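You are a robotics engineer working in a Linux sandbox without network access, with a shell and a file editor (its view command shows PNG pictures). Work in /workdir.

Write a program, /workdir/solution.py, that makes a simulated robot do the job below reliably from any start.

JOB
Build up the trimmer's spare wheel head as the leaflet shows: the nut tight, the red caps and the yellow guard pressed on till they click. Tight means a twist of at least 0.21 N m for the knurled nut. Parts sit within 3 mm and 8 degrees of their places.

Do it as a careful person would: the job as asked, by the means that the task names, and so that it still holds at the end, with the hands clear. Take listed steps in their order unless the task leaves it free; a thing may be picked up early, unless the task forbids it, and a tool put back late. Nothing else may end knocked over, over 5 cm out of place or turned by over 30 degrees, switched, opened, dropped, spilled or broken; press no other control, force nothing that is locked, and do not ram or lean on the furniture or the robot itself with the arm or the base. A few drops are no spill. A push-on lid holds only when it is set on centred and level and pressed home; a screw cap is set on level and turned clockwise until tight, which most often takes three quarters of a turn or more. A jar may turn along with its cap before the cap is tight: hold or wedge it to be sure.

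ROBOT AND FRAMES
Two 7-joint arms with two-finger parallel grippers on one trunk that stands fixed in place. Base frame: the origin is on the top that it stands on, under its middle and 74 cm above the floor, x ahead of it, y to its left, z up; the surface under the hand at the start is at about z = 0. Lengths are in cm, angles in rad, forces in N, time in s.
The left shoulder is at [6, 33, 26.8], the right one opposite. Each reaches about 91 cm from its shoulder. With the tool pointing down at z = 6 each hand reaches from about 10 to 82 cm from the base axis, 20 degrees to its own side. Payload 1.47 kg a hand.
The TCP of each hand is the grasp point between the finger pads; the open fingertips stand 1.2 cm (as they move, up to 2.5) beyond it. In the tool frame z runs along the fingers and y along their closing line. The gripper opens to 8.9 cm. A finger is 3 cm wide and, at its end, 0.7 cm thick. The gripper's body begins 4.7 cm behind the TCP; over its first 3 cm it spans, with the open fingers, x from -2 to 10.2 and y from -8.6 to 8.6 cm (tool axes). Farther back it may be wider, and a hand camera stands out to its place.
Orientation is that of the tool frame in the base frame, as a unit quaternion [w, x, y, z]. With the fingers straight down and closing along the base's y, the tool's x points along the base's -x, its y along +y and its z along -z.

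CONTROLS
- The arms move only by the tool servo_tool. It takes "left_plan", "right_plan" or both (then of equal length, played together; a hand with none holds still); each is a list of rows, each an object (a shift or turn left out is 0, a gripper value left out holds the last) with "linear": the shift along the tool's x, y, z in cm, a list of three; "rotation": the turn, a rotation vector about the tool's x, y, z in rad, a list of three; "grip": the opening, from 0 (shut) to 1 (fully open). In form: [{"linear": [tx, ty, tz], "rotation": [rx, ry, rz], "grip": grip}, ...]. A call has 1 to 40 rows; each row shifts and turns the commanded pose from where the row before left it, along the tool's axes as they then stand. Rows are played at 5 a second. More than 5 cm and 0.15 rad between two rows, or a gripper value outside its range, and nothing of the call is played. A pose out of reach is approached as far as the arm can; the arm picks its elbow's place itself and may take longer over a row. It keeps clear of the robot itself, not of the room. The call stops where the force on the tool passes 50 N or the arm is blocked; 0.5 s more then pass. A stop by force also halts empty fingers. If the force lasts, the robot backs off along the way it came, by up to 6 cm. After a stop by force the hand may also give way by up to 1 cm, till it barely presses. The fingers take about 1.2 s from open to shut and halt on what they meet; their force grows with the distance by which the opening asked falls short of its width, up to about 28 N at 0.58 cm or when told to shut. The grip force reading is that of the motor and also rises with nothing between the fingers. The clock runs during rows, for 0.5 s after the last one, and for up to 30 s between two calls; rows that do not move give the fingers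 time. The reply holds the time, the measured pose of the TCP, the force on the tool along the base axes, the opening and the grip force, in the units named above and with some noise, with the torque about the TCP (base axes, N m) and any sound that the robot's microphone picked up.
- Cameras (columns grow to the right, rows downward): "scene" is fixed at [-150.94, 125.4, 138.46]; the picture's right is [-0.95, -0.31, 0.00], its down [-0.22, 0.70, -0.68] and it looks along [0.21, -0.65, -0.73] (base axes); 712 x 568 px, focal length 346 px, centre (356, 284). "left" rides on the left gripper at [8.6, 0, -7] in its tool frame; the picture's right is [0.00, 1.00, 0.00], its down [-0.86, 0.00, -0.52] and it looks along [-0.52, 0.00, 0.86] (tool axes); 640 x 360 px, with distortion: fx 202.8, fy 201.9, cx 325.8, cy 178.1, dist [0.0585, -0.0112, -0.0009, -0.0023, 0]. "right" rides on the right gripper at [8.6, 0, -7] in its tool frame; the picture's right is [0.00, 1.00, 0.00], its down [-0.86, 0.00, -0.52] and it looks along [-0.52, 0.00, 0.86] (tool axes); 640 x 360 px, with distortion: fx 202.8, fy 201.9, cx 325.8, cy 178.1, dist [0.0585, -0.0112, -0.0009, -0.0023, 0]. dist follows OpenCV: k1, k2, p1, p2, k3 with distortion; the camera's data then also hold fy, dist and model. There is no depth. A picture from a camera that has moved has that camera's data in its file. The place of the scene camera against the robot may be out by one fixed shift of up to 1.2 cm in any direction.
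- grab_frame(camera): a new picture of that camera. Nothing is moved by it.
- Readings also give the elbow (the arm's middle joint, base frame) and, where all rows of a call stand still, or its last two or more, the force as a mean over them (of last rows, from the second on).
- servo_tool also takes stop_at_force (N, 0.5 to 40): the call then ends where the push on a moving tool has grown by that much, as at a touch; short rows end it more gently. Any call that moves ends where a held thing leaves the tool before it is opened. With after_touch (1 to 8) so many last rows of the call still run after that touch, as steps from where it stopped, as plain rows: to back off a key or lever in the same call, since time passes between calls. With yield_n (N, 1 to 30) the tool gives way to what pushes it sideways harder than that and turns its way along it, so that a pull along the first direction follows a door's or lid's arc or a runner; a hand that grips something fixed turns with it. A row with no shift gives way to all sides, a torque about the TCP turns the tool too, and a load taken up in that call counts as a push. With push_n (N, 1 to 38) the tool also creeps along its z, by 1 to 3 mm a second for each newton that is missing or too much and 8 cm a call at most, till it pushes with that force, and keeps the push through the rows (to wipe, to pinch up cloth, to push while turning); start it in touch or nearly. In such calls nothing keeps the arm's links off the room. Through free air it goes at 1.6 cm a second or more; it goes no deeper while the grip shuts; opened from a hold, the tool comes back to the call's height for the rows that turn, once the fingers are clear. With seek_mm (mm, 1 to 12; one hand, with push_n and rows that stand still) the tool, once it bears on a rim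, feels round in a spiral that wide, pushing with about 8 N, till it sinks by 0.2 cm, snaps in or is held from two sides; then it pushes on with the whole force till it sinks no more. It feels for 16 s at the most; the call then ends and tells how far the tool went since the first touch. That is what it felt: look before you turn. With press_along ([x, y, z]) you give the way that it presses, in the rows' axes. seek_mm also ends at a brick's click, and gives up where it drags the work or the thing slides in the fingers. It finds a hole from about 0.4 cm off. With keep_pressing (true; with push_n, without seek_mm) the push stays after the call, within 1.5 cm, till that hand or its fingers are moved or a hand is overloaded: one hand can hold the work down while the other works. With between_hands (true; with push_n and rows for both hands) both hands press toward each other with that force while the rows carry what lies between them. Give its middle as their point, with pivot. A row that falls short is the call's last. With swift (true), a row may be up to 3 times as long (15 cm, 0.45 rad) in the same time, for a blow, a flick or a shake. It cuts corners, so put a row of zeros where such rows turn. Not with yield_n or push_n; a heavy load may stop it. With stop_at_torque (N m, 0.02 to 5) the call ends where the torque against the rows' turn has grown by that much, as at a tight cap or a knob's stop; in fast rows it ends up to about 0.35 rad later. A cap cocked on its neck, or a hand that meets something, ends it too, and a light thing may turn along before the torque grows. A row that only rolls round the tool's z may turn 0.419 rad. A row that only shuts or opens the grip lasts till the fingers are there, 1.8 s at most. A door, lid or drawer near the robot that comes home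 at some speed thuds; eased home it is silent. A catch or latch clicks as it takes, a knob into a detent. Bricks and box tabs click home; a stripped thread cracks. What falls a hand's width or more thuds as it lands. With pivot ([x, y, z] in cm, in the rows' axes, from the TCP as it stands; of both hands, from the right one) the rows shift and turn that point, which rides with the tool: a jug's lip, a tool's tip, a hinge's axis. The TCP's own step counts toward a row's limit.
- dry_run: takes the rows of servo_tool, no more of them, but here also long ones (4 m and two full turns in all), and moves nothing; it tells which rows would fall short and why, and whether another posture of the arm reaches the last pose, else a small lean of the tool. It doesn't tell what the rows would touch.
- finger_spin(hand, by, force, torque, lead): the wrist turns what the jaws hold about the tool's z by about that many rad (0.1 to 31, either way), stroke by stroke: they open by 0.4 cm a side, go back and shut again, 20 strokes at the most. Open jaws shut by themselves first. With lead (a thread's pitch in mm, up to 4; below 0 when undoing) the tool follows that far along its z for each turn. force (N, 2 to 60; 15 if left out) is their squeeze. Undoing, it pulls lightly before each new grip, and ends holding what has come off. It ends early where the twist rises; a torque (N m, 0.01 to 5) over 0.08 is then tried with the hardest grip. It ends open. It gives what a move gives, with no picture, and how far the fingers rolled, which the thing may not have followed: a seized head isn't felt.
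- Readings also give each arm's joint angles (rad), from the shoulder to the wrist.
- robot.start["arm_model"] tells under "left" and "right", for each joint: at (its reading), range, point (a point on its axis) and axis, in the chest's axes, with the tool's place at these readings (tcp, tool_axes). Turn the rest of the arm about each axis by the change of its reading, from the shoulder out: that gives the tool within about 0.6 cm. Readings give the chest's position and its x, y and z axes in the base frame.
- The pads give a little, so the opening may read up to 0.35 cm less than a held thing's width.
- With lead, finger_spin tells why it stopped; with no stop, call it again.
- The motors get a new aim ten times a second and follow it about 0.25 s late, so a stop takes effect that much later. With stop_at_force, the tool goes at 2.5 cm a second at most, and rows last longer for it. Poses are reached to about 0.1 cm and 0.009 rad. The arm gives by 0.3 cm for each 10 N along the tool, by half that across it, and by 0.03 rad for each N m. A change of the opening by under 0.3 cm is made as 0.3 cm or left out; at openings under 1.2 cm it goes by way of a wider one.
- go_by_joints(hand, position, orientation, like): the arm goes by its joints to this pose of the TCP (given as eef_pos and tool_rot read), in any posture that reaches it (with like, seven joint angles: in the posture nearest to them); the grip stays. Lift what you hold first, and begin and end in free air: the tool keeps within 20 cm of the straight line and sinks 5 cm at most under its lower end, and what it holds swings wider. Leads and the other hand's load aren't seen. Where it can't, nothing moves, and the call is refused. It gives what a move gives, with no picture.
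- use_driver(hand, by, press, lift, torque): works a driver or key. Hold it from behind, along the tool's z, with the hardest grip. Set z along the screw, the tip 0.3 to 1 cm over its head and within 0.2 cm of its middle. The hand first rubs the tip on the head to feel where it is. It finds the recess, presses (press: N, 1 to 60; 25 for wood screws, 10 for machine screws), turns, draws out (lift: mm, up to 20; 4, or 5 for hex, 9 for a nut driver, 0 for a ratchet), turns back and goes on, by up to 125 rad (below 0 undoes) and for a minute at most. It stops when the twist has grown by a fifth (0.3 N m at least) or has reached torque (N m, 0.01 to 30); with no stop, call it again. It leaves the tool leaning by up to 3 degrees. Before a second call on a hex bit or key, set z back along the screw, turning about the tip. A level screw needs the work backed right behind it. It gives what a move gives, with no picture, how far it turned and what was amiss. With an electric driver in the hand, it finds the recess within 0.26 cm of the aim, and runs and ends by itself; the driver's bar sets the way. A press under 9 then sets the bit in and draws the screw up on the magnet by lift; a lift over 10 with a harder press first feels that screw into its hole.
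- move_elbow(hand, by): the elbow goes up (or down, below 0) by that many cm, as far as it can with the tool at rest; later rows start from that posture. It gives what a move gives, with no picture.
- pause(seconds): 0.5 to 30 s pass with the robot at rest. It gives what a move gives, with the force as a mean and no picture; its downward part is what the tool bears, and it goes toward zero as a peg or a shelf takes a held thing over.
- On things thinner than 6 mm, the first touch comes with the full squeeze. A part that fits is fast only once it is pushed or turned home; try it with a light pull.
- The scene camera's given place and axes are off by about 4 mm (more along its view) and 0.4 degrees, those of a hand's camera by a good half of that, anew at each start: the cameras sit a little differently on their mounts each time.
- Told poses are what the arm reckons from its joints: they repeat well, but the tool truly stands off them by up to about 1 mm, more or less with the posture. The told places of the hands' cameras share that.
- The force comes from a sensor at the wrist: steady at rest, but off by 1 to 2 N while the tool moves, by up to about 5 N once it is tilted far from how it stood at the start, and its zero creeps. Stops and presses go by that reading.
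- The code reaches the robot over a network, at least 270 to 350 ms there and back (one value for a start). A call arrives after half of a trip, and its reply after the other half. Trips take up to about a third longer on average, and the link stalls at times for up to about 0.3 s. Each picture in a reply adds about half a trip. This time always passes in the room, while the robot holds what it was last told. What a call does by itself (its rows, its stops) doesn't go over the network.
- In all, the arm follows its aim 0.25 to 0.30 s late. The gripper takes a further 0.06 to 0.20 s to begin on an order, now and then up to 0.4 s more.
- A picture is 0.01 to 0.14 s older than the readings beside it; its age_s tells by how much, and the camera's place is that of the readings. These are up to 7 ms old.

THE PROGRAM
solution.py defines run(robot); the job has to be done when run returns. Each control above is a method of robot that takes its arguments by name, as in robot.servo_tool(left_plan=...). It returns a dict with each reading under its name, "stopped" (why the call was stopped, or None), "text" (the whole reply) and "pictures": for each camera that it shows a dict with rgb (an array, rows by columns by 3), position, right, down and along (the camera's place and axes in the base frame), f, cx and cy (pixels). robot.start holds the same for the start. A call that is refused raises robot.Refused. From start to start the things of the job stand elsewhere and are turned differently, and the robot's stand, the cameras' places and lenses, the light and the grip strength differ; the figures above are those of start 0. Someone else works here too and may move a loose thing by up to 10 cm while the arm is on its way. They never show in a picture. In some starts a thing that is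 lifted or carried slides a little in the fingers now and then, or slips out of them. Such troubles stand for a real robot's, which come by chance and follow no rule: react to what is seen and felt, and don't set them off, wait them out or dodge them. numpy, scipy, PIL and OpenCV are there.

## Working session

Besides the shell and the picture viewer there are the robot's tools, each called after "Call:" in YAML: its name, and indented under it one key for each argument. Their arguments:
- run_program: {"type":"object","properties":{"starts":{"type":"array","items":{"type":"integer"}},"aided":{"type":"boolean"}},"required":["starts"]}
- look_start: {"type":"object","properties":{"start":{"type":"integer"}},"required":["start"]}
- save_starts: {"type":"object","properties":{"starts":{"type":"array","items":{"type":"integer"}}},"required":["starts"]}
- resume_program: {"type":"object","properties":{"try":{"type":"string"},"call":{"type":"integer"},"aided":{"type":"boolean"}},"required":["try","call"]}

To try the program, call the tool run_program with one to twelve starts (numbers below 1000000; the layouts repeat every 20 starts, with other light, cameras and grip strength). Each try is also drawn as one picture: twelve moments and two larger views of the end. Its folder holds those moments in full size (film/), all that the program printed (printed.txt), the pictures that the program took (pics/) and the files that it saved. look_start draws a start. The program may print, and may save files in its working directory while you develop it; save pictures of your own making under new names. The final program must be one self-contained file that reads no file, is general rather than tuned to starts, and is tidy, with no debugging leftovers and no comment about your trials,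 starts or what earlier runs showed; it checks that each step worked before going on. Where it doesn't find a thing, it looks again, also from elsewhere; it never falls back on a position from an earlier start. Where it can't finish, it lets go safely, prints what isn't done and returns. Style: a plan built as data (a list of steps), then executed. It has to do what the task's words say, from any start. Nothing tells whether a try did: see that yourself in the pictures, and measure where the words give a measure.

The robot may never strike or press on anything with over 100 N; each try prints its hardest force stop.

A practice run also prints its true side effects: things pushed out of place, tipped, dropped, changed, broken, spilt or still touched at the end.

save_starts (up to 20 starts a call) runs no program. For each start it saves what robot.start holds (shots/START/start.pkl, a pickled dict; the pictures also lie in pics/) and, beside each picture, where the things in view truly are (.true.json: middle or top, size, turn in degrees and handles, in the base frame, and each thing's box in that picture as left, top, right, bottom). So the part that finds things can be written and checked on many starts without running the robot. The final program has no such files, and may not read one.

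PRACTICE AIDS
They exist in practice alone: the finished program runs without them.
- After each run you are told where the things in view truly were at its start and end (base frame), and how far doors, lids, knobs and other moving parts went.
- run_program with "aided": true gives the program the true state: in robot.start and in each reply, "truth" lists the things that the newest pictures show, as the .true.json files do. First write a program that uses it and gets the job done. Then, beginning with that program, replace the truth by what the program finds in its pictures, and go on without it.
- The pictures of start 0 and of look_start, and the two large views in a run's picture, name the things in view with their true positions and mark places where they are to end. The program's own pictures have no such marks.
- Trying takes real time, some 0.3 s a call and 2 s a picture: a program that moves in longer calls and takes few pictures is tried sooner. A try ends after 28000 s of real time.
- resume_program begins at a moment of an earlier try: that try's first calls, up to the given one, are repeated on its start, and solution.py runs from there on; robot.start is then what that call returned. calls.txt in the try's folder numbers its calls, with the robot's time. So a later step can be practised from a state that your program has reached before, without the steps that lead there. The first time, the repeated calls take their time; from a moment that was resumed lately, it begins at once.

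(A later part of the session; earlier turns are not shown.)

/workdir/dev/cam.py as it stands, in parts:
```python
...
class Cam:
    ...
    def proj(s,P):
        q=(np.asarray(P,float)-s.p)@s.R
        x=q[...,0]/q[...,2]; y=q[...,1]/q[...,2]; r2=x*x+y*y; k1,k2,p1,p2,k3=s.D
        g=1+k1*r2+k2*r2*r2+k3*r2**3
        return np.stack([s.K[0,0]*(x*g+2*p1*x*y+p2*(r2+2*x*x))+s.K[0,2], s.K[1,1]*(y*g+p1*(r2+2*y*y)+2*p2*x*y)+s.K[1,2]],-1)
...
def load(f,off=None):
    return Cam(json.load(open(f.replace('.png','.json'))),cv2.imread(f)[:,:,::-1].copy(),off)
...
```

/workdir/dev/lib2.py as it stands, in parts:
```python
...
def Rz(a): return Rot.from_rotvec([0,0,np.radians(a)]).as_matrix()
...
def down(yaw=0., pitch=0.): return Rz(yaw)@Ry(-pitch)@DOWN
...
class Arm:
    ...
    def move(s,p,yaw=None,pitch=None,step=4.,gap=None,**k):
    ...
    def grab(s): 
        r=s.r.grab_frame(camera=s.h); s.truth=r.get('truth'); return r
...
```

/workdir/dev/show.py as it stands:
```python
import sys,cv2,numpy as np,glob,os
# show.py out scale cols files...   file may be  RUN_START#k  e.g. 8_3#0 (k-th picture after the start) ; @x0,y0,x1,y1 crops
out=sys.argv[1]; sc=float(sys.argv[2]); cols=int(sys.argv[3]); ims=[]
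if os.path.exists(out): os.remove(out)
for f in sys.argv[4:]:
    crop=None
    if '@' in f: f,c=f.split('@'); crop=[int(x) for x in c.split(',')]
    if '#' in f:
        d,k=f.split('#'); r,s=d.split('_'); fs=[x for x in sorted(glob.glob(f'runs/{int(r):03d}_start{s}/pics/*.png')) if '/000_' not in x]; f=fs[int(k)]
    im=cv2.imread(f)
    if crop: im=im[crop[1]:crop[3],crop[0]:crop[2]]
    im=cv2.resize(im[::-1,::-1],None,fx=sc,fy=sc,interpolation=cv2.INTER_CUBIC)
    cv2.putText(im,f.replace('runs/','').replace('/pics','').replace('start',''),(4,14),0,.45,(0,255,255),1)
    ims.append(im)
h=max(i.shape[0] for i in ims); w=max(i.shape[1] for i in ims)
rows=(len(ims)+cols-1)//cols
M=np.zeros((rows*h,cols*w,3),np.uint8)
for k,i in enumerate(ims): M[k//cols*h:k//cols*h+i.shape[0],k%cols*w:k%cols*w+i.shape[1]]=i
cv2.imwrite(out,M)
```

Call:
run_program:
  starts: [0]
  aided: true

```text
start 0: the program ran to its end; ended at 29 s after 17 calls; force stops 0; side effects: none; picture: runs/010_start0/film.png
truly, at the start (base frame, cm): flanged bush middle [36.6, -26.3, 1.9], turned -84.0 degrees; dust shield middle [35.9, 30.3, 2.6], turned 82.0 degrees; spare feed wheel middle [36.1, -20.2, 1.5], turned -166.0 degrees; spare pinch wheel middle [36.2, -15.0, 1.5], turned -94.0 degrees; edge guide middle [28.5, 29.9, 1.7], turned 104.0 degrees; spindle cap middle [28.5, 38.7, 1.7], turned 148.0 degrees; knurled nut middle [29.9, -20.0, 1.7], turned -94.0 degrees; finger guard middle [35.2, 42.3, 3.1], turned -92.0 degrees; wheel board middle [30.3, -20.6, 0.5], turned -94.0 degrees; wheel head leaflet middle [59.8, 8.2, 13.3], turned -91.0 degrees; head casting middle [33.0, 7.0, 3.7], turned -90.0 degrees; guard board middle [30.2, 36.3, 0.8], turned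 -92.0 degrees
truly, at the end (base frame, cm): flanged bush middle [16.1, 21.7, 1.0], turned -46.0 degrees; flanged bush middle [36.6, -26.3, 1.9], turned -84.0 degrees; dust shield middle [35.9, 30.3, 2.6], turned 82.0 degrees; spare feed wheel middle [36.1, -20.2, 1.5], turned -166.0 degrees; spare pinch wheel middle [36.2, -15.0, 1.5], turned -94.0 degrees; edge guide middle [28.5, 29.9, 1.7], turned 104.0 degrees; spindle cap middle [28.5, 38.7, 1.7], turned 148.0 degrees; knurled nut middle [29.9, -20.0, 1.7], turned -94.0 degrees; finger guard middle [35.2, 42.3, 3.1], turned -92.0 degrees; head casting middle [33.0, 7.0, 3.7], turned -90.0 degrees; wheel board middle [30.3, -20.6, 0.5], turned -94.0 degrees; guard board middle [30.2, 36.3, 0.8], turned -92.0 degrees; wheel head leaflet middle [59.8, 8.2, 13.3], turned -91.0 degrees
l l              t=5.7 p=[27.88 11.94 19.96] dr=[ 0.2 -0.1  0.2] F=[-0.2, 0.2, 0.3] M=[-0.04, -0.03, 0.0] gap=1.77 gf=0.0 q=[1.19, -0.6, -0.39, 2.62, -0.24, 1.09, -2.15] 
r r              t=13.7 p=[27.96 -4.03 20.96] dr=[-0.1  0.2 -0. ] F=[0.2, 0.2, -0.1] M=[0.02, -0.04, 0.03] gap=8.87 gf=0.0 q=[-0.12, -0.82, 0.67, 2.81, 1.41, 1.17, 1.29] 
r r              t=15.5 p=[27.95  0.07 19.  ] dr=[-0.1  0.2 -0. ] F=[-0.1, 0.2, 0.0] M=[0.01, -0.06, 0.0] gap=8.87 gf=0.1 q=[-0.12, -0.7, 0.84, 2.75, 1.54, 1.03, 1.27] 
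r r              t=17.9 p=[ 27.98 -11.97  26.02] dr=[-0.  -0.  -0.1] F=[0.0, 0.5, -0.1] M=[-0.02, -0.07, -0.01] gap=8.87 gf=0.1 q=[-0.21, -0.92, 0.26, 2.88, 1.18, 1.45, 1.18] 
l l              t=21.7 p=[27.97 11.98 19.94] dr=[0.1 0.1 0.3] F=[-0.2, 0.2, 0.1] M=[-0.02, -0.05, 0.01] gap=1.77 gf=0.0 q=[0.87, -0.55, -0.09, 2.63, -0.06, 1.07, -0.75] 
r r              t=23.6 p=[28.01 -1.92 19.99] dr=[-0.1 -0.   0.1] F=[0.1, 0.3, -0.1] M=[0.01, -0.06, 0.01] gap=8.87 gf=0.0 q=[-0.12, -0.77, 0.76, 2.79, 1.48, 1.1, 1.28]
```

```bash
cd /workdir; ls runs | tail -1; cat runs/010_start0/pics/00[5-9]_right.json; python3 dev/show.py /tmp/a.png 1 2 10_0#{0,1,2,3,4,5} && echo ok
```

```text
010_start0
{"position": [27.97, -15.03, 19.95], "right": [-1.0, 0.0007, 0.0028], "down": [0.0029, 0.2413, 0.9705], "along": [0.0, 0.9705, -0.2413], "f": 202.8, "cx": 325.8, "cy": 178.1, "fy": 201.9, "dist": [0.0585, -0.0112, -0.0009, -0.0023, 0], "model": "radial", "age_s": 0.037}{"position": [27.97, -10.91, 17.98], "right": [-1.0, 0.0006, 0.0021], "down": [0.0022, 0.2417, 0.9703], "along": [0.0001, 0.9703, -0.2417], "f": 202.8, "cx": 325.8, "cy": 178.1, "fy": 201.9, "dist": [0.0585, -0.0112, -0.0009, -0.0023, 0], "model": "radial", "age_s": 0.05}ok
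```

View /tmp/a.png

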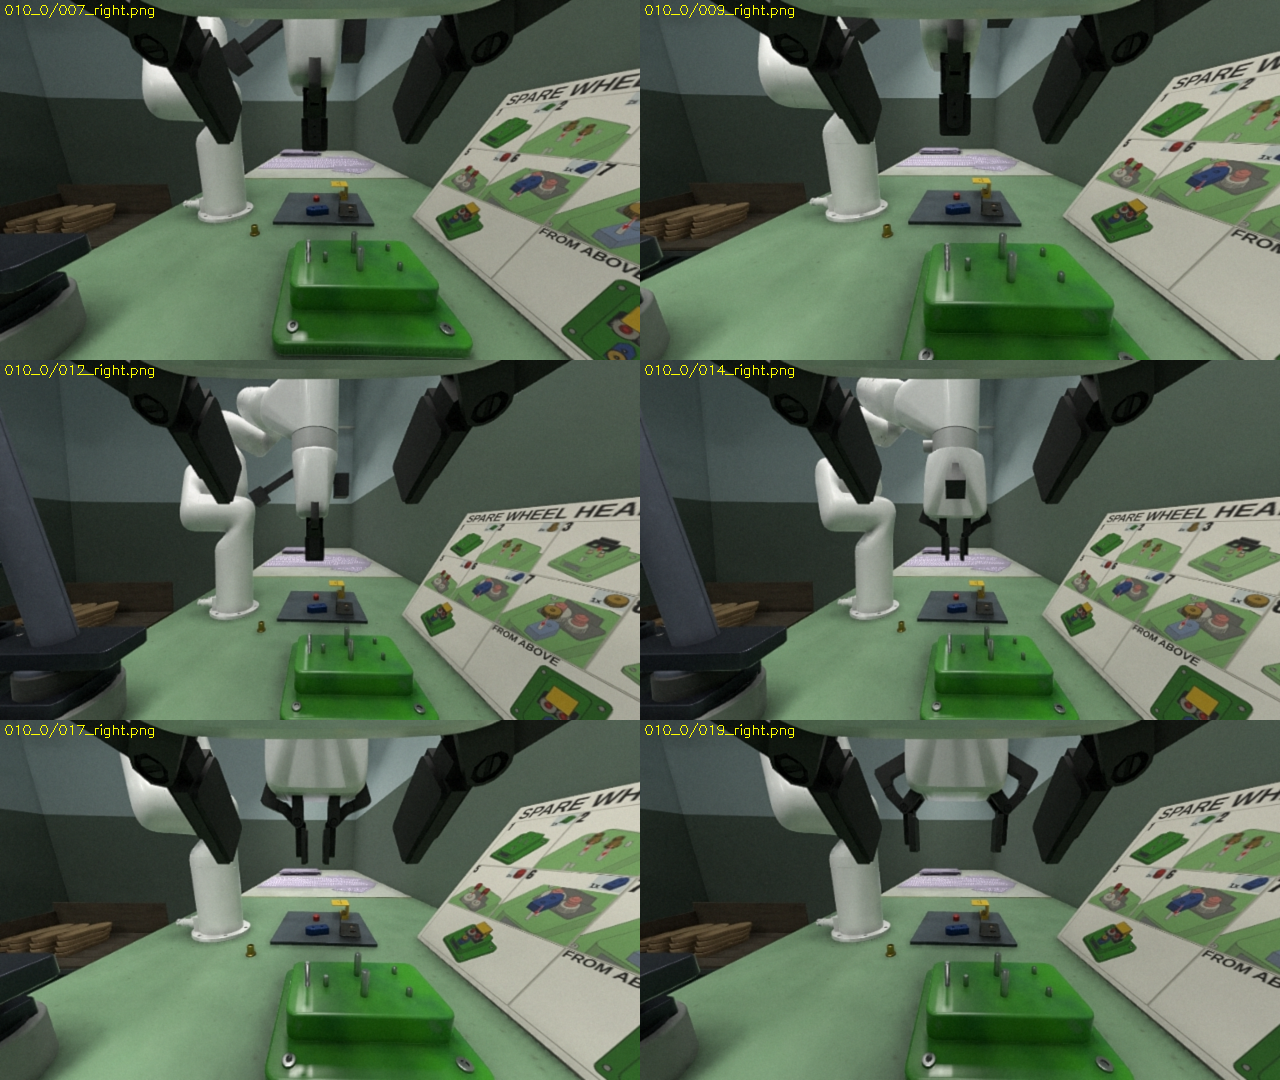

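```bash
cd /workdir; cat > /tmp/m.py <<'EOF'
import sys; sys.path.insert(0,'dev')
from cam import *
def rect(f,c,y,hw,z0,z1,res,grid):
    C=load(f); xs=c[0]+np.arange(-hw,hw,res); zs=c[2]+np.arange(z1,z0,-res)
    X,Z=np.meshgrid(xs,zs); uv=C.proj(np.stack([X,np.full_like(X,y),Z],-1)).astype(np.float32)
    im=cv2.remap((255*(C.rgb/255)**.55).astype(np.uint8),uv[...,0],uv[...,1],cv2.INTER_CUBIC)
    for g in np.arange(-np.floor(hw/grid)*grid,hw,grid): im[::4,int((g+hw)/res)]=(255,255,0) if g else (255,0,0)
    for g in np.arange(np.ceil(z0/grid)*grid,z1,grid):
        r=min(im.shape[0]-1,int((z1-g)/res)); im[r,::4]=(255,255,0) if g else (255,0,0); cv2.putText(im,f'{g:.0f}',(2,r-2),0,.4,(255,255,0),1)
    return im
d='runs/010_start0/pics/'
ims=[rect(d+'009_right.png',[27.88,11.94,19.96],11.94-1.6,3,-4,8,.02,1),rect(d+'012_right.png',[27.88,11.94,19.96],11.94,13,-4,26,.05,2),rect(d+'017_right.png',[27.97,11.98,19.94],11.98-1.2,6,-4,8,.02,1)]
cv2.imwrite('/tmp/a.png',np.hstack([i[:600] for i in ims])[:,:,::-1])
EOF
python3 /tmp/m.py
```

```text
(no output)
```

View /tmp/a.png

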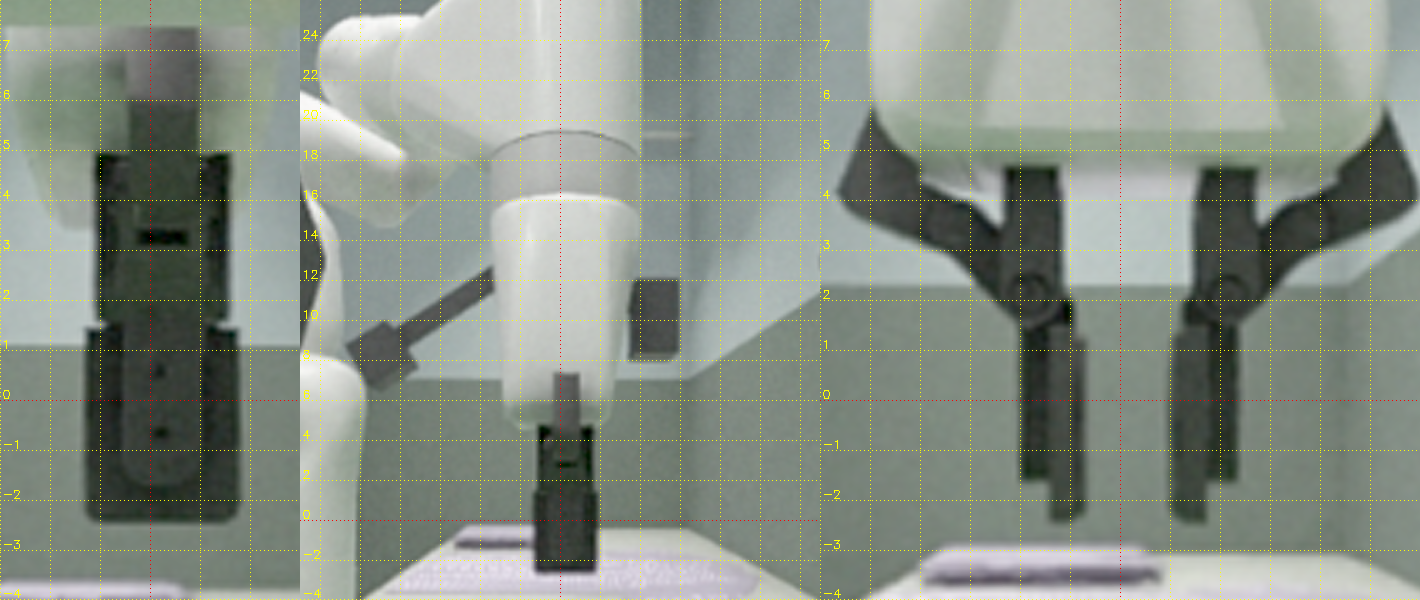

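```bash
cd /workdir; cat > /tmp/col.py <<'EOF'
import sys; sys.path.insert(0,'dev')
from cam import *
import glob
names=['flanged bush','knurled nut','finger guard','spindle cap','edge guide','spare feed wheel','dust shield']
np.set_printoptions(precision=2,suppress=True,linewidth=200)
for k in range(20):
    d=glob.glob(f'runs/00[89]_start{k}')[0]; U=json.load(open(d+'/truth.json')); fs=[f for f in sorted(glob.glob(d+'/pics/*.png')) if '/000_' not in f]
    for idx in ([2,4] if k%3==0 else []):
        C=load(fs[idx]); im=cv2.GaussianBlur(C.rgb.astype(np.float32),(0,0),1)
        def at(P):
            u,v=C.proj(np.array(P,float))
            return im[int(round(v)),int(round(u))] if 0<=u<639 and 0<=v<359 else None
        cy=[u for u in U if u['name']=='head casting'][0]['centre']; s=1 if idx==2 else -1
        tab=at([cy[0],cy[1]+s*12.5,0])
        if tab is None: tab=at([cy[0]-15,cy[1]+s*20,0])
        out=f'{k} {idx} table {tab.round()} '
        for u in U:
            if np.sign(u['centre'][1]-cy[1])!=s: continue
            if u['name'] in names or 'board' in u['name']:
                P=np.array(u['centre'],float)
                if 'board' in u['name']: P+=[0,-s*8.5,.4]
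                if 'wheel' in u['name'] and 'board' not in u['name']: P+=[1.3,0,.6]
                if 'shield' in u['name']: P[2]-=.8
                if 'finger' in u['name']: P+=[0,0,2.1]
                c=at(P)
                if c is not None: out+=f"{u['name'].split()[-1]} {(c/tab*[120,170,130]).round()} "
        print(out)
EOF
python3 /tmp/col.py
```

```text
0 2 table [ 88. 111.  91.] shield [57. 67. 62.] guide [ 68. 126. 222.] cap [155.  71.  63.] guard [173. 168.  58.] board [59. 75. 75.] bush [54. 51.  9.] 
0 4 table [101. 124.  98.] bush [65. 64. 29.] wheel [108. 127. 118.] nut [153. 143.  57.] board [68. 89. 87.] cap [130.  53.  46.] 
3 2 table [135. 172. 142.] shield [50. 61. 55.] guide [ 49.  95. 161.] cap [147.  69.  59.] guard [142. 145.  60.] board [73. 97. 93.] 
3 4 table [117. 153. 128.] wheel [149. 171. 153.] cap [166.  71.  62.] nut [127. 119.  41.] board [75. 97. 96.] bush [88. 88. 43.] 
6 2 table [ 92. 115.  87.] shield [51. 60. 56.] guide [ 61. 119. 218.] cap [145.  62.  56.] guard [161. 154.  47.] board [ 79.  99. 101.] bush [90. 94. 35.] 
6 4 table [101. 135. 111.] bush [18. 15.  6.] wheel [145. 166. 148.] board [54. 70. 68.] cap [170.  75.  66.] nut [81. 71. 27.] 
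9 2 table [106. 144. 122.] shield [71. 83. 80.] guide [ 65. 121. 210.] cap [137.  60.  53.] guard [143. 137.  43.] board [70. 89. 88.] bush [85. 82. 31.] 
9 4 table [102. 137. 112.] bush [68. 70. 42.] wheel [ 97. 114. 108.] cap [135.  54.  48.] nut [93. 89. 35.] board [76. 96. 97.] 
12 2 table [123. 156. 129.] shield [49. 58. 55.] guide [ 51. 101. 176.] cap [153.  70.  61.] guard [155. 156.  67.] board [76. 97. 95.] bush [92. 87. 33.] 
12 4 table [ 89. 114.  91.] bush [87. 81. 32.] wheel [143. 162. 148.] cap [154.  60.  53.] board [ 77.  98. 100.] nut [169. 154.  62.] 
15 2 table [134. 171. 146.] shield [45. 54. 51.] guide [ 44.  86. 151.] cap [126.  57.  50.] guard [141. 142.  53.] board [70. 90. 89.] 
15 4 table [ 94. 125. 103.] bush [70. 64. 23.] wheel [125. 140. 128.] cap [104.  40.  37.] nut [132. 123.  50.] board [75. 96. 98.] 
18 2 table [121. 152. 127.] bush [62. 74. 32.] shield [37. 46. 41.] guide [ 31.  65. 117.] cap [144.  57.  47.] guard [138. 137.  31.] board [74. 98. 94.] 
18 4 table [ 95. 126. 103.] bush [98. 97. 51.] wheel [188. 210. 188.] cap [161.  69.  60.] nut [119. 112.  39.] board [ 79. 101. 100.] 
```

```bash
mkdir -p /workdir/src; cd /workdir; cat > src/a_geometry.py <<'EOF'
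"""Builds up the trimmer's spare wheel head, following its leaflet.

Lengths are in cm, angles in degrees, forces in N. Every thing has its own frame,
with the origin in the middle of its underside and, once assembled, the casting's axes.
"""
from dataclasses import dataclass, field

import cv2
import numpy as np
from scipy.spatial import ConvexHull
from scipy.spatial.transform import Rotation


# ---------------------------------------------------------------- geometry

UP = np.array([0., 0., 1.])
POINTING_DOWN = np.diag([-1., 1., -1.])


def turn(vector):
    """Rotation matrix of a rotation vector in rad."""
    return cv2.Rodrigues(np.asarray(vector, float))[0]


def turn_vector(matrix):
    return Rotation.from_matrix(matrix).as_rotvec()


def about_z(angle):
    return turn([0, 0, np.radians(angle)])


def about_y(angle):
    return turn([0, np.radians(angle), 0])


def wrap(angle):
    return (angle + 180) % 360 - 180


def heading(vector):
    return np.degrees(np.arctan2(vector[1], vector[0]))


def length(vector):
    return np.linalg.norm(vector, axis=-1)


def lean_and_yaw(matrix):
    """Splits a rotation into a turn about z followed by a lean (a level rotation vector)."""
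    axis = np.cross(UP, matrix[:, 2])
    size = length(axis)
    lean = np.arctan2(size, matrix[2, 2]) * (axis / size if size > 1e-9 else np.array([1., 0, 0]))
    return lean, heading((turn(-lean) @ matrix)[:, 0])


class Pose:
    """A rigid placement; `a @ b` chains two and `a(points)` maps points."""

    def __init__(self, p=(0, 0, 0), R=np.eye(3)):
        self.p, self.R = np.array(p, float), np.array(R, float)

    def __call__(self, points):
        return np.asarray(points, float) @ self.R.T + self.p

    def __matmul__(self, other):
        return Pose(self(other.p), self.R @ other.R)

    def inverse(self):
        return Pose(-self.p @ self.R, self.R.T)

    def nudged(self, twist):
        """Shifted by twist[:3] and turned by twist[3:] about its own origin, in the outer axes."""
        return Pose(self.p + twist[:3], turn(twist[3:6]) @ self.R)

    def shifted(self, shift):
        return Pose(self.p + shift, self.R)

    def raised(self, height):
        return self.shifted(height * UP)

    @property
    def yaw(self):
        return lean_and_yaw(self.R)[1]

    @property
    def tilt(self):
        return np.degrees(np.arccos(np.clip(self.R[2, 2], -1, 1)))


def level(x, y, z, yaw=0.):
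    return Pose((x, y, z), about_z(yaw))


def tool_pose(p, yaw, pitch=0.):
    """The tool pointing down. At yaw 0 the camera is on the -x side; pitch lowers that side."""
    return Pose(p, about_z(yaw) @ about_y(-pitch) @ POINTING_DOWN)


def circle(radius, x=0., y=0., sides=32):
    angles = np.arange(sides) * 2 * np.pi / sides
    return np.c_[x + radius * np.cos(angles), y + radius * np.sin(angles)]


def rectangle(x0, x1, y0, y1, corner=0.):
    if not corner:
        return np.array([(x0, y0), (x1, y0), (x1, y1), (x0, y1)], float)
    inner = rectangle(x0 + corner, x1 - corner, y0 + corner, y1 - corner)
    points = np.vstack([circle(corner, x, y, 24) for x, y in inner])
    return points[ConvexHull(points).vertices]


def layer(outline, z):
    return np.c_[outline, np.full(len(outline), z)]


def prism(outline, z0, z1):
    return np.vstack([layer(outline, z0), layer(outline, z1)])


def box(x0, x1, y0, y1, z0, z1):
    return prism(rectangle(x0, x1, y0, y1), z0, z1)


def cushion(half_x, half_y, corner, z0, z1, fillet):
    """A block with rounded corners and a rounded top edge."""
    def outline(inset):
        return rectangle(inset - half_x, half_x - inset, inset - half_y, half_y - inset, corner - inset)
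    arc = np.radians([0, 22.5, 45, 67.5, 90])
    return np.vstack([layer(outline(0), z0)] + [
        layer(outline(fillet * (1 - np.cos(a))), z1 - fillet * (1 - np.sin(a))) for a in arc])


class Shape:
    """A union of convex solids, each given by its corners, with the rims of holes drawn on it."""

    def __init__(self, solids, rims=(), spacing=.2):
        self.solids = solids
        self.corners = np.vstack(solids)
        self.middle = (self.corners.min(0) + self.corners.max(0)) / 2
        self.radius = length(self.corners - self.middle).max()
        self.planes, edges = [], []
        for corners in solids:
            hull = ConvexHull(corners)
            normals = hull.equations[:, :3]
            self.planes.append(np.unique(hull.equations.round(5) + 0., axis=0))
            for face, neighbours in enumerate(hull.neighbors):
                for k, other in enumerate(neighbours):
                    if face < other and normals[face] @ normals[other] < .9999:
                        ends = corners[np.delete(hull.simplices[face], k)]
                        edges.append((*ends, normals[face], normals[other]))
        for rim, normal in rims:
            edges += [(a, b, normal, normal) for a, b in zip(rim, np.roll(rim, 1, axis=0))]
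        samples = []
        for a, b, first, second in edges:
            count = int(np.ceil(length(b - a) / spacing))
            samples += [(a + (b - a) * (i + .5) / count, (b - a) / count, first, second) for i in range(count)]
        self.points, self.steps, self.first, self.second = np.array(samples).transpose(1, 0, 2)
        bend = (self.first * self.second).sum(1)
        self.drawn = (bend < .7) | (bend > .9999)

    def edges(self, eye):
        """Indices of the edge points that can be seen from eye."""
        rays = eye - self.points
        first, second = (rays * self.first).sum(1) > 0, (rays * self.second).sum(1) > 0
        index = np.flatnonzero((first != second) | (first & self.drawn))
        return index[~self.hides(eye, self.points[index], -.02)]

    def hides(self, eye, points, margin=0.):
        """Tells for each point whether this shape, grown by margin, stands between it and eye."""
        hidden = np.zeros(len(points), bool)
        for planes in self.planes:
            start = planes[:, :3] @ eye + planes[:, 3] - margin
            rate = (points - eye) @ planes[:, :3].T
            cross = -start / np.where(np.abs(rate) < 1e-9, 1e-9, rate)
            enter = np.where(rate <= -1e-9, cross, 0).max(1, initial=0)
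            leave = np.where(rate > -1e-9, cross, 1).min(1, initial=1)
            hidden |= enter < leave
        return hidden

    def distance(self, points):
        """Roughly the least distance of the points from this shape; below 0 inside it."""
        gaps = length(points - self.middle) - self.radius
        near = points[gaps < 3]
        if not len(near):
            return gaps.min()
        return min((near @ planes[:, :3].T + planes[:, 3]).max(1).min() for planes in self.planes)


def holes(radius, z, *centres, facing=1):
    return [(layer(circle(radius, x, y, 24), z), facing * UP) for x, y in centres]


def through_holes(radius, height, *centres):
    return holes(radius, height, *centres) + holes(radius, 0, *centres, facing=-1)
EOF
cat > src/b_things.py <<'EOF'


# ---------------------------------------------------------------- the things of the job

DECK = 4.6
BOARD_TOP = .9
LEFT_SPINDLE, RIGHT_SPINDLE, STUD, DOWEL = (0., 1.45), (0., -2.), (-5.82, -.56), (-3.8, -.56)
GUARD_PINS = [(4.52, 1.92), (4.52, -1.92)]


def casting_shape(P):
    return Shape(
    [cushion(P['bx'], P['by'], P['bc'], 0, P['bh'], P['bf']), cushion(P['dx'], P['dy'], P['dc'], P['bh']-.1, P['dh'], P['df'])]
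    + [prism(circle(P['or'], x, y, 16), P['bh']-.1, P['oh']) for x in (-P['ox'], P['ox']) for y in (-P['oy'], P['oy'])]
    + [prism(circle(P['sr'], P['sx'], P[y], 16), P['dh']-.1, P['sh']) for y in ('s1', 's2')]
    + [prism(circle(P['tr'], P['tx'], P['ty'], 16), P['dh']-.1, P['th']), prism(circle(P['wr'], P['wx'], P['ty'], 16), P['dh']-.1, P['wh'])]
    + [prism(circle(P['gr'], P['gx'], y, 16), P['dh']-.1, P['gh']) for y in (P['gy'], -P['gy'])], spacing=.3)
CP=dict(bx=9.2,by=7.8,bc=1.5,bh=1.6,bf=.4,dx=7.75,dy=4.55,dc=1.2,dh=4.6,df=.4,ox=7.2,oy=6.33,oh=1.85,sr=.37,sx=0,s1=1.45,s2=-2.,sh=7.35,tr=.3,tx=-5.82,ty=-.56,th=7.3,wr=.3,wx=-3.8,wh=5.65,gr=.28,gx=4.52,gy=1.92,gh=5.35,**{'or':.65})
CASTING = casting_shape(CP)
EOF
cat > src/c_vision.py <<'EOF'


# ---------------------------------------------------------------- seeing

def fingertip(gap):
    """How far the fingertips stand beyond the TCP at an opening."""
    return np.sqrt(5.5 ** 2 - (gap / 2 - .888) ** 2) - 2.974


def finger_solids(gap):
    """Pad, backing, knuckle and link of both fingers, in the tool's frame."""
    y, z = gap / 2, fingertip(gap)
    link = np.vstack([box(-1.4, 1.4, y + .2, y + 2.1, z - 5.2, z - 3.9), box(-1.4, 1.4, 1.2, max(5.3, y + 3.6), -5.6, -4.7)])
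    finger = [box(-1.52, 1.52, y, y + .7, z - 3.9, z), box(-.8, .8, y + .6, y + 1.35, z - 4.2, z - .8), link]
    return finger + [solid * [1, -1, 1] for solid in finger]


_tilt = np.radians(31.1)
CAMERA_MOUNT = Pose((8.6, 0, -7), [[0, -np.cos(_tilt), -np.sin(_tilt)], [1, 0, 0], [0, -np.sin(_tilt), np.cos(_tilt)]])


def sample(image, pixels):
    """Bilinear values of an image at an array of (column, row)."""
    grid = pixels.reshape(len(pixels), -1, 2).astype(np.float32)
    values = cv2.remap(image, grid[..., 0], grid[..., 1], cv2.INTER_LINEAR, borderMode=cv2.BORDER_REPLICATE)
    return values.reshape(pixels.shape[:-1] + image.shape[2:])


class View:
    """One picture of a hand's camera, with the place it was taken from."""

    def __init__(self, picture, gap, mount_error=np.zeros(6)):
        u, _, vt = np.linalg.svd(np.array([picture['right'], picture['down'], picture['along']], float).T)
        self.told = Pose(picture['position'], u @ vt)
        self.tool = self.told @ CAMERA_MOUNT.inverse()
        self.correct(mount_error)
        self.focal = np.array([picture['f'], picture.get('fy', picture['f'])])
        self.centre = np.array([picture['cx'], picture['cy']])
        self.lens = np.array(picture.get('dist', np.zeros(5)), float)
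        self.image = cv2.GaussianBlur(np.asarray(picture['rgb'], np.float32), (0, 0), .6)
        self.size = np.array(self.image.shape[1::-1])
        self.fingers = Shape(finger_solids(gap), spacing=20)

    def correct(self, mount_error):
        self.camera = self.told @ Pose().nudged(mount_error)

    def project(self, points):
        local = (points - self.camera.p) @ self.camera.R
        flat = local[..., :2] / np.maximum(local[..., 2:], .1)
        flat *= np.minimum(1, 2.2 / (length(flat)[..., None] + 1e-9))
        x, y = flat[..., 0], flat[..., 1]
        k1, k2, p1, p2, k3 = self.lens
        r2 = x * x + y * y
        gain = 1 + r2 * (k1 + r2 * (k2 + r2 * k3))
        bent = np.stack([x * gain + 2 * p1 * x * y + p2 * (r2 + 2 * x * x),
                         y * gain + 2 * p2 * x * y + p1 * (r2 + 2 * y * y)], -1)
        return bent * self.focal + self.centre

    def on_plane(self, pixels, z):
        """Where the rays through the pixels meet the level plane at height z."""
        flat = (np.asarray(pixels, float).reshape(-1, 1, 2) - self.centre) / self.focal
        flat = cv2.undistortPointsIter(flat, np.eye(3), self.lens, None, None, (3, 20, 1e-7)).reshape(-1, 2)
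        rays = np.c_[flat, np.ones(len(flat))] @ self.camera.R.T
        return self.camera.p + rays * ((z - self.camera.p[2]) / np.minimum(rays[:, 2], -1e-3))[:, None]

    def shows(self, points, others=()):
        """Tells for each point whether it is in the picture and not behind a finger or another thing."""
        pixels = self.project(points)
        seen = ((pixels > 3) & (pixels < self.size - [4, 24])).all(1)
        for shape, pose, margin in [(self.fingers, self.tool, .08)] + [(s, p, -.02) for s, p in others]:
            back = pose.inverse()
            seen &= ~shape.hides(back(self.camera.p), back(points), margin)
        return seen


class Outline:
    """The edges of a shape as a view should show them, and the search for them in its picture."""

    def __init__(self, view, shape, pose, others=()):
        index = shape.edges(pose.inverse()(view.camera.p))
        index = index[view.shows(pose(shape.points[index]), others)] if len(index) else index
        self.view, self.index, self.points = view, index, shape.points[index]
        self.pixels = view.project(pose(self.points))
        along = view.project(pose(self.points + shape.steps[index])) - self.pixels
        self.weight = np.minimum(length(along), 4)
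        self.along = along / (length(along)[:, None] + 1e-9)
        self.across = self.along[:, ::-1] * [1, -1]

    def contrast(self, reach):
        """Offsets across the edges, and the relative contrast at each, as points by offsets."""
        offsets = np.arange(-np.ceil(reach) - 1, np.ceil(reach) + 1.25, .5)
        line = self.pixels[:, None] + offsets[:, None] * self.across[:, None]
        colours = sum(sample(self.view.image, line + side * self.along[:, None]) for side in (-1, 0, 1)) / 3
        step = length(colours[:, 2:] - colours[:, :-2])
        return offsets[1:-1], step, np.sqrt(length(colours[:, 1:-1]) + 40)

    def match(self, reach):
        """For each point: the offset of the likeliest edge, and how clear that edge is (0 to 1)."""
        offsets, step, scale = self.contrast(reach)
        before, here, after = step[:, :-2], step[:, 1:-1], step[:, 2:]
        clear = (here / scale[:, 1:-1]) ** 2
        clear = np.where((here >= before) & (here > after), clear / (clear + .5), 0)
        best = (clear * np.exp(-(offsets[1:-1] / reach) ** 2)).argmax(1)
        at = np.arange(len(best)), best
        fine = .25 * (after[at] - before[at]) / np.maximum(2 * here[at] - before[at] - after[at], 1e-6)
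        return offsets[1:-1][best] + np.clip(fine, -.25, .25), clear[at]


def fit(views, shape, place, spread, reaches=(4, 2.5, 1.5, 1.5), others=()):
    """Finds the unknowns with which the shape's edges fall on edges in the pictures.

    place(unknowns, view) gives the shape's pose (and may correct the view); spread tells how far
    each unknown is expected to be from 0. Returns the unknowns and the share of edges found.
    """
    spread = np.asarray(spread, float)
    unknowns, support = np.zeros(len(spread)), 0.
    for reach in reaches:
        slopes, misses, weights, total = [], [], [], 1e-9
        for view in views:
            outline = Outline(view, shape, place(unknowns, view), others)
            if len(outline.index) < 4:
                continue
            miss, clear = outline.match(reach)
            moved = [view.project(place(unknowns + step, view)(outline.points)) for step in np.eye(len(spread)) * 1e-4]
            slopes.append(((np.array(moved) - outline.pixels) * outline.across).sum(2).T / 1e-4)
            misses.append(miss)
            weights.append(clear * outline.weight)
            total += outline.weight.sum()
        if not slopes:
            break
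        slopes, misses, weights = np.vstack(slopes), np.concatenate(misses), np.concatenate(weights)
        change = np.zeros(len(spread))
        for _ in range(6):
            trust = weights / (1 + ((misses - slopes @ change) / (.4 * reach)) ** 2) ** 2
            change = np.linalg.solve((slopes.T * trust) @ slopes + np.diag(spread ** -2),
                                     (slopes.T * trust) @ misses - unknowns / spread ** 2)
        unknowns = unknowns + change
        support = (weights * np.exp(-((misses - slopes @ change) / .9) ** 2)).sum() / total
    for view in views:
        place(unknowns, view)
    return unknowns, support
EOF
cat > dev/v.py <<'EOF'
import json,glob,sys,os
import numpy as np, cv2
np.set_printoptions(precision=3,suppress=True,linewidth=200)
for _f in sorted(glob.glob('/workdir/src/[a-d]_*.py')): exec(compile(open(_f).read(),_f,'exec'))
def pics(run,start): return [f for f in sorted(glob.glob(f'/workdir/runs/{run:03d}_start{start}/pics/*.png')) if '/000_' not in f]
def picture(f):
    d=json.load(open(f[:-4]+'.json')); d['rgb']=cv2.imread(f)[:,:,::-1].copy(); return d
def view(f,gap=8.87,err=np.zeros(6)):
    v=View(picture(f),gap,err); v.f=f; return v
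def overlay(v,items,sc=4,pad=14,gamma=.7,size=None,others=()):
    os_=[Outline(v,s,p,others) for s,p in items]; px=np.vstack([o.pixels for o in os_]+[v.project(p(s.middle))[None] for s,p in items])
    lo=np.floor(px.min(0)-pad).astype(int); hi=np.ceil(px.max(0)+pad).astype(int)
    if size: sc=size/max(hi-lo)
    M=np.array([[-sc,0,sc*hi[0]],[0,-sc,sc*hi[1]]],float)
    im=cv2.warpAffine((255*(picture(v.f)['rgb']/255)**gamma).astype(np.uint8),M,tuple(((hi-lo)*sc).astype(int)),flags=cv2.INTER_CUBIC)
    for o in os_:
        for q in o.pixels:
            cv2.circle(im,tuple(np.round((hi-q)*sc*8).astype(int)),6,(255,0,255),-1,cv2.LINE_AA,3)
    return im
def montage(ims,cols,out='/tmp/a.png'):
    h=max(i.shape[0] for i in ims); w=max(i.shape[1] for i in ims); rows=(len(ims)+cols-1)//cols
    M=np.zeros((rows*h,cols*w,3),np.uint8)
    for k,i in enumerate(ims): M[k//cols*h:k//cols*h+i.shape[0],k%cols*w:k%cols*w+i.shape[1]]=i
    cv2.imwrite(out,M[:,:,::-1])
def label(im,t):
    cv2.putText(im,t,(3,12),0,.42,(255,255,0),1,cv2.LINE_AA); return im
EOF
cat > /tmp/t.py <<'EOF'
exec(open('dev/v.py').read())
import time
err=np.array([0.088,-0.046,-0.046,-0.0055,0.0001,0.00125])
V=[]
for f in pics(4,0):
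    v=view(f,err=err if 'left' in f else np.zeros(6)); o=Outline(v,CASTING,level(33,7,0))
    d=length(v.camera.p-[33,7,3])
    if d<24 and len(o.index)>200: V.append(v); print(f[-13:],v.tool.p,round(lean_and_yaw(v.tool.R@POINTING_DOWN)[1]),round(d),len(o.index))
ims=[]
for v in V[:4]:
    t=time.time(); x,s=fit([v],CASTING,lambda x,v:level(33,7,0).nudged(x),[1,1,1,.02,.02,.1]); print(x,s,time.time()-t)
    ims.append(overlay(v,[(CASTING,level(33,7,0).nudged(x))],size=800,pad=6))
montage(ims,2)
EOF
rm -f /tmp/a.png; python3 /tmp/t.py
```

```text
/022_left.png [35.084  6.977 12.002] 0 17 627
/024_left.png [41.102  6.796 11.951] 0 16 375
/027_left.png [33.12   6.904 10.032] 0 16 627
/029_left.png [38.27   6.974 11.024] 0 18 665
/032_left.png [33.052  6.887 10.018] 0 15 500
/034_left.png [33.181  6.837 10.042] -45 16 551
/037_left.png [33.11   6.873  9.997] -90 16 471
/039_left.png [33.1    6.984  9.946] 45 16 554
/042_left.png [33.121  6.983 10.035] 89 17 487
[ 0.085 -0.026  0.057 -0.007 -0.016 -0.001] 0.5422131253628132 0.024034738540649414
[ 0.165 -0.006 -0.087 -0.004 -0.021 -0.009] 0.5099366042440473 0.0208280086517334
[ 0.097 -0.03   0.028 -0.002 -0.011 -0.005] 0.4979681961662104 0.023804903030395508
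[ 0.128 -0.024  0.124 -0.011 -0.005 -0.   ] 0.5117651610700281 0.02335643768310547
```

View /tmp/a.png

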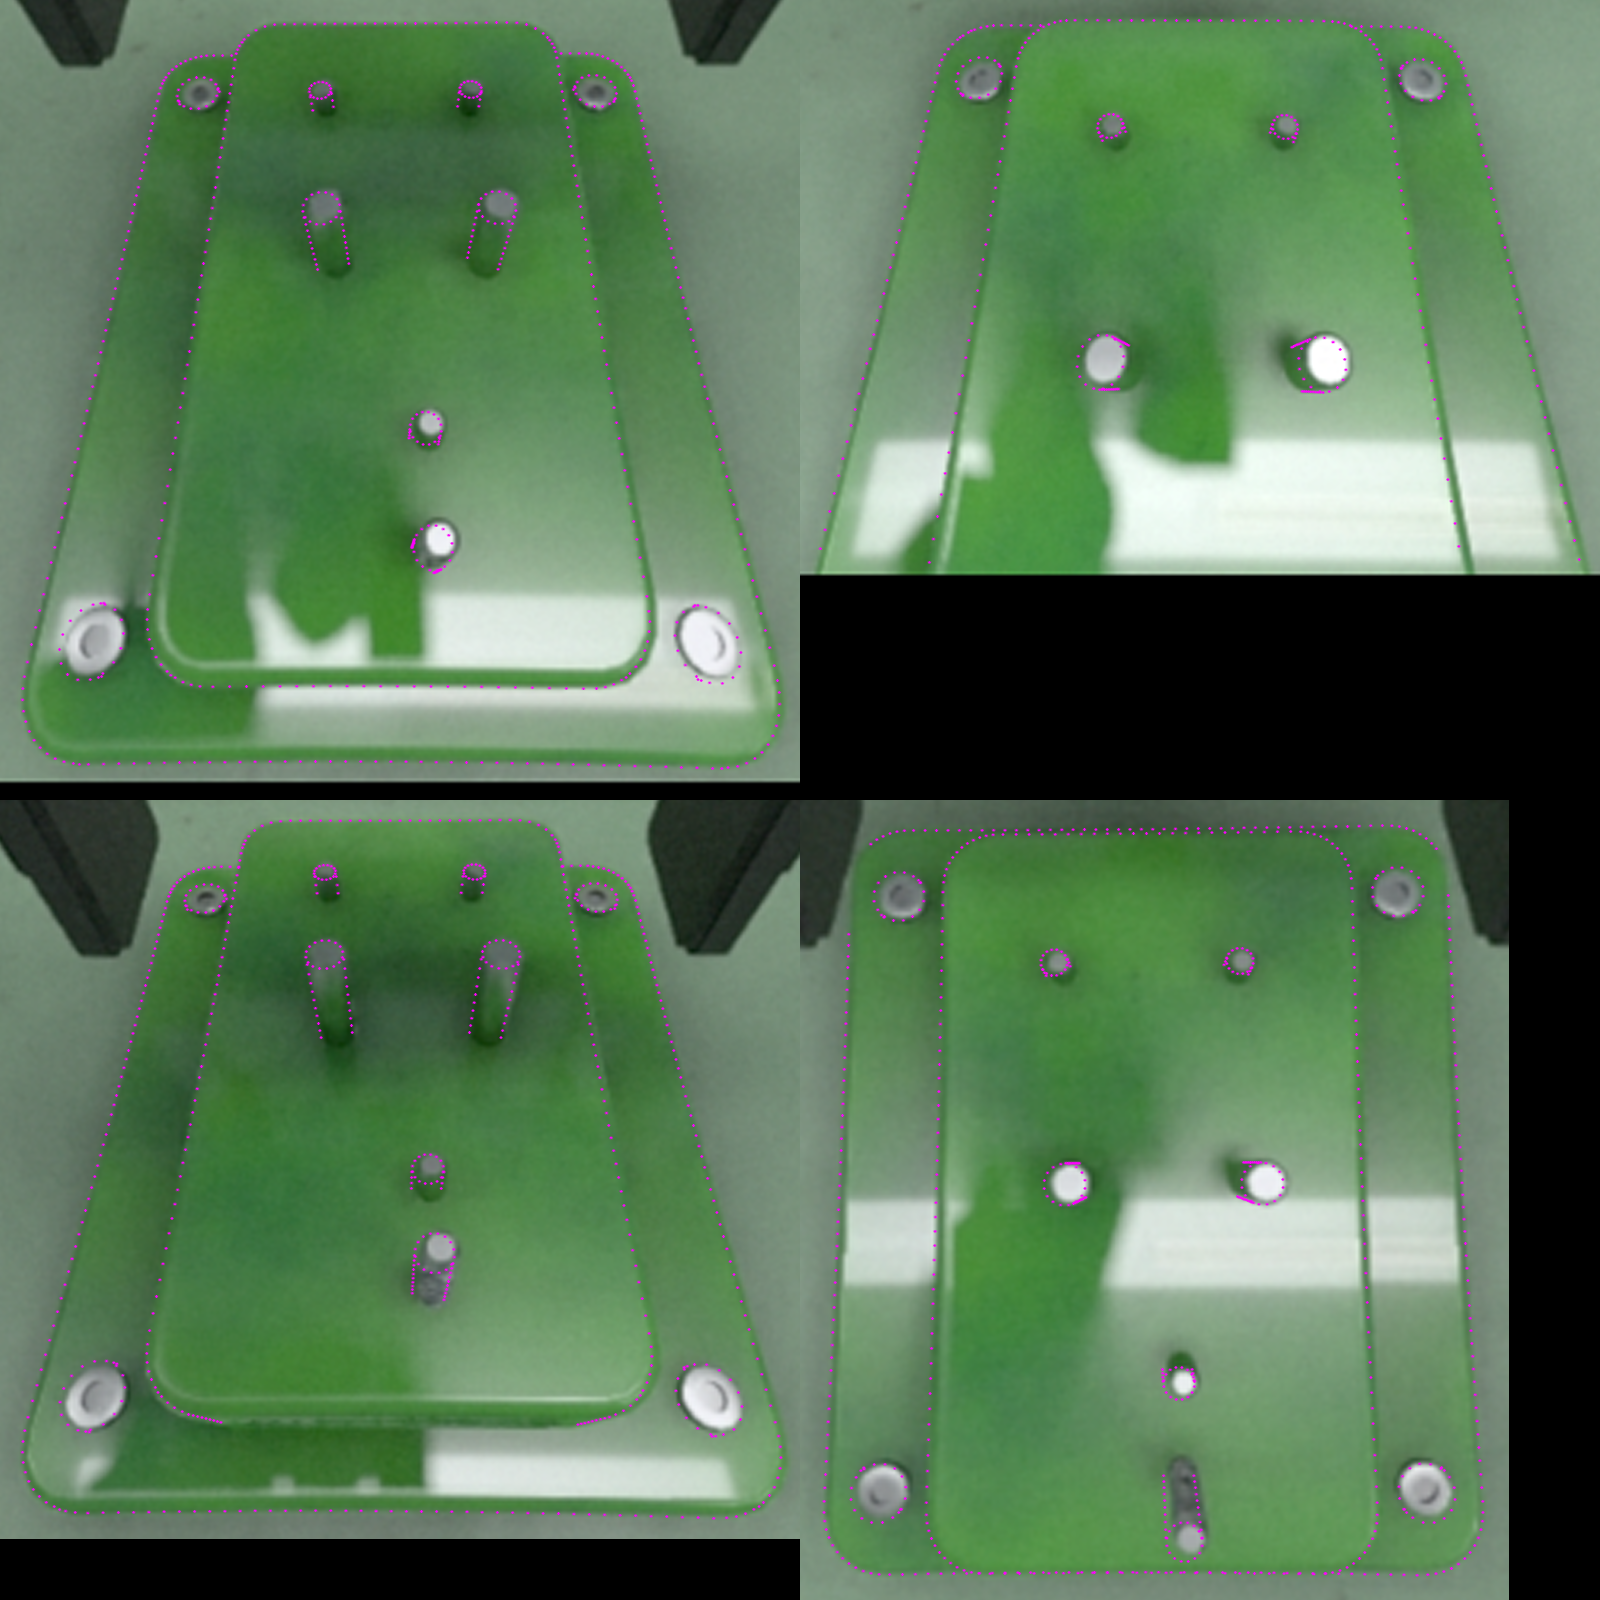

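```bash
cd /workdir; cp dev/lib2.py solution.py; cat >> solution.py <<'EOF'
def run(robot):
    L,R=Arm(robot,'left'),Arm(robot,'right')
    C=np.array(near(robot.start['truth'],'head casting',(0,0))['centre'])*[1,1,0]
    R.move([30,-45,25],-90)
    for a in (L,R):
        s=a.side
        for yaw in (0,90*s,180*s):
            a.move(C+[0,0,13]+Rz(yaw)@[2,0,0],yaw,0); a.grab()
        a.move(C+[0,0,13]+Rz(135*s)@[4,0,0],135*s,-25); a.grab()
        a.move(C+[0,0,11],90*s,0); a.grab()
        a.move(C+[0,0,16]+Rz(45*s)@[-6,0,0],45*s,15); a.grab()
        a.move(C+[-5,0,11],0,0); a.grab()
        a.move([30,45*s,25],90*s)
EOF
```

```text
(no output)
```

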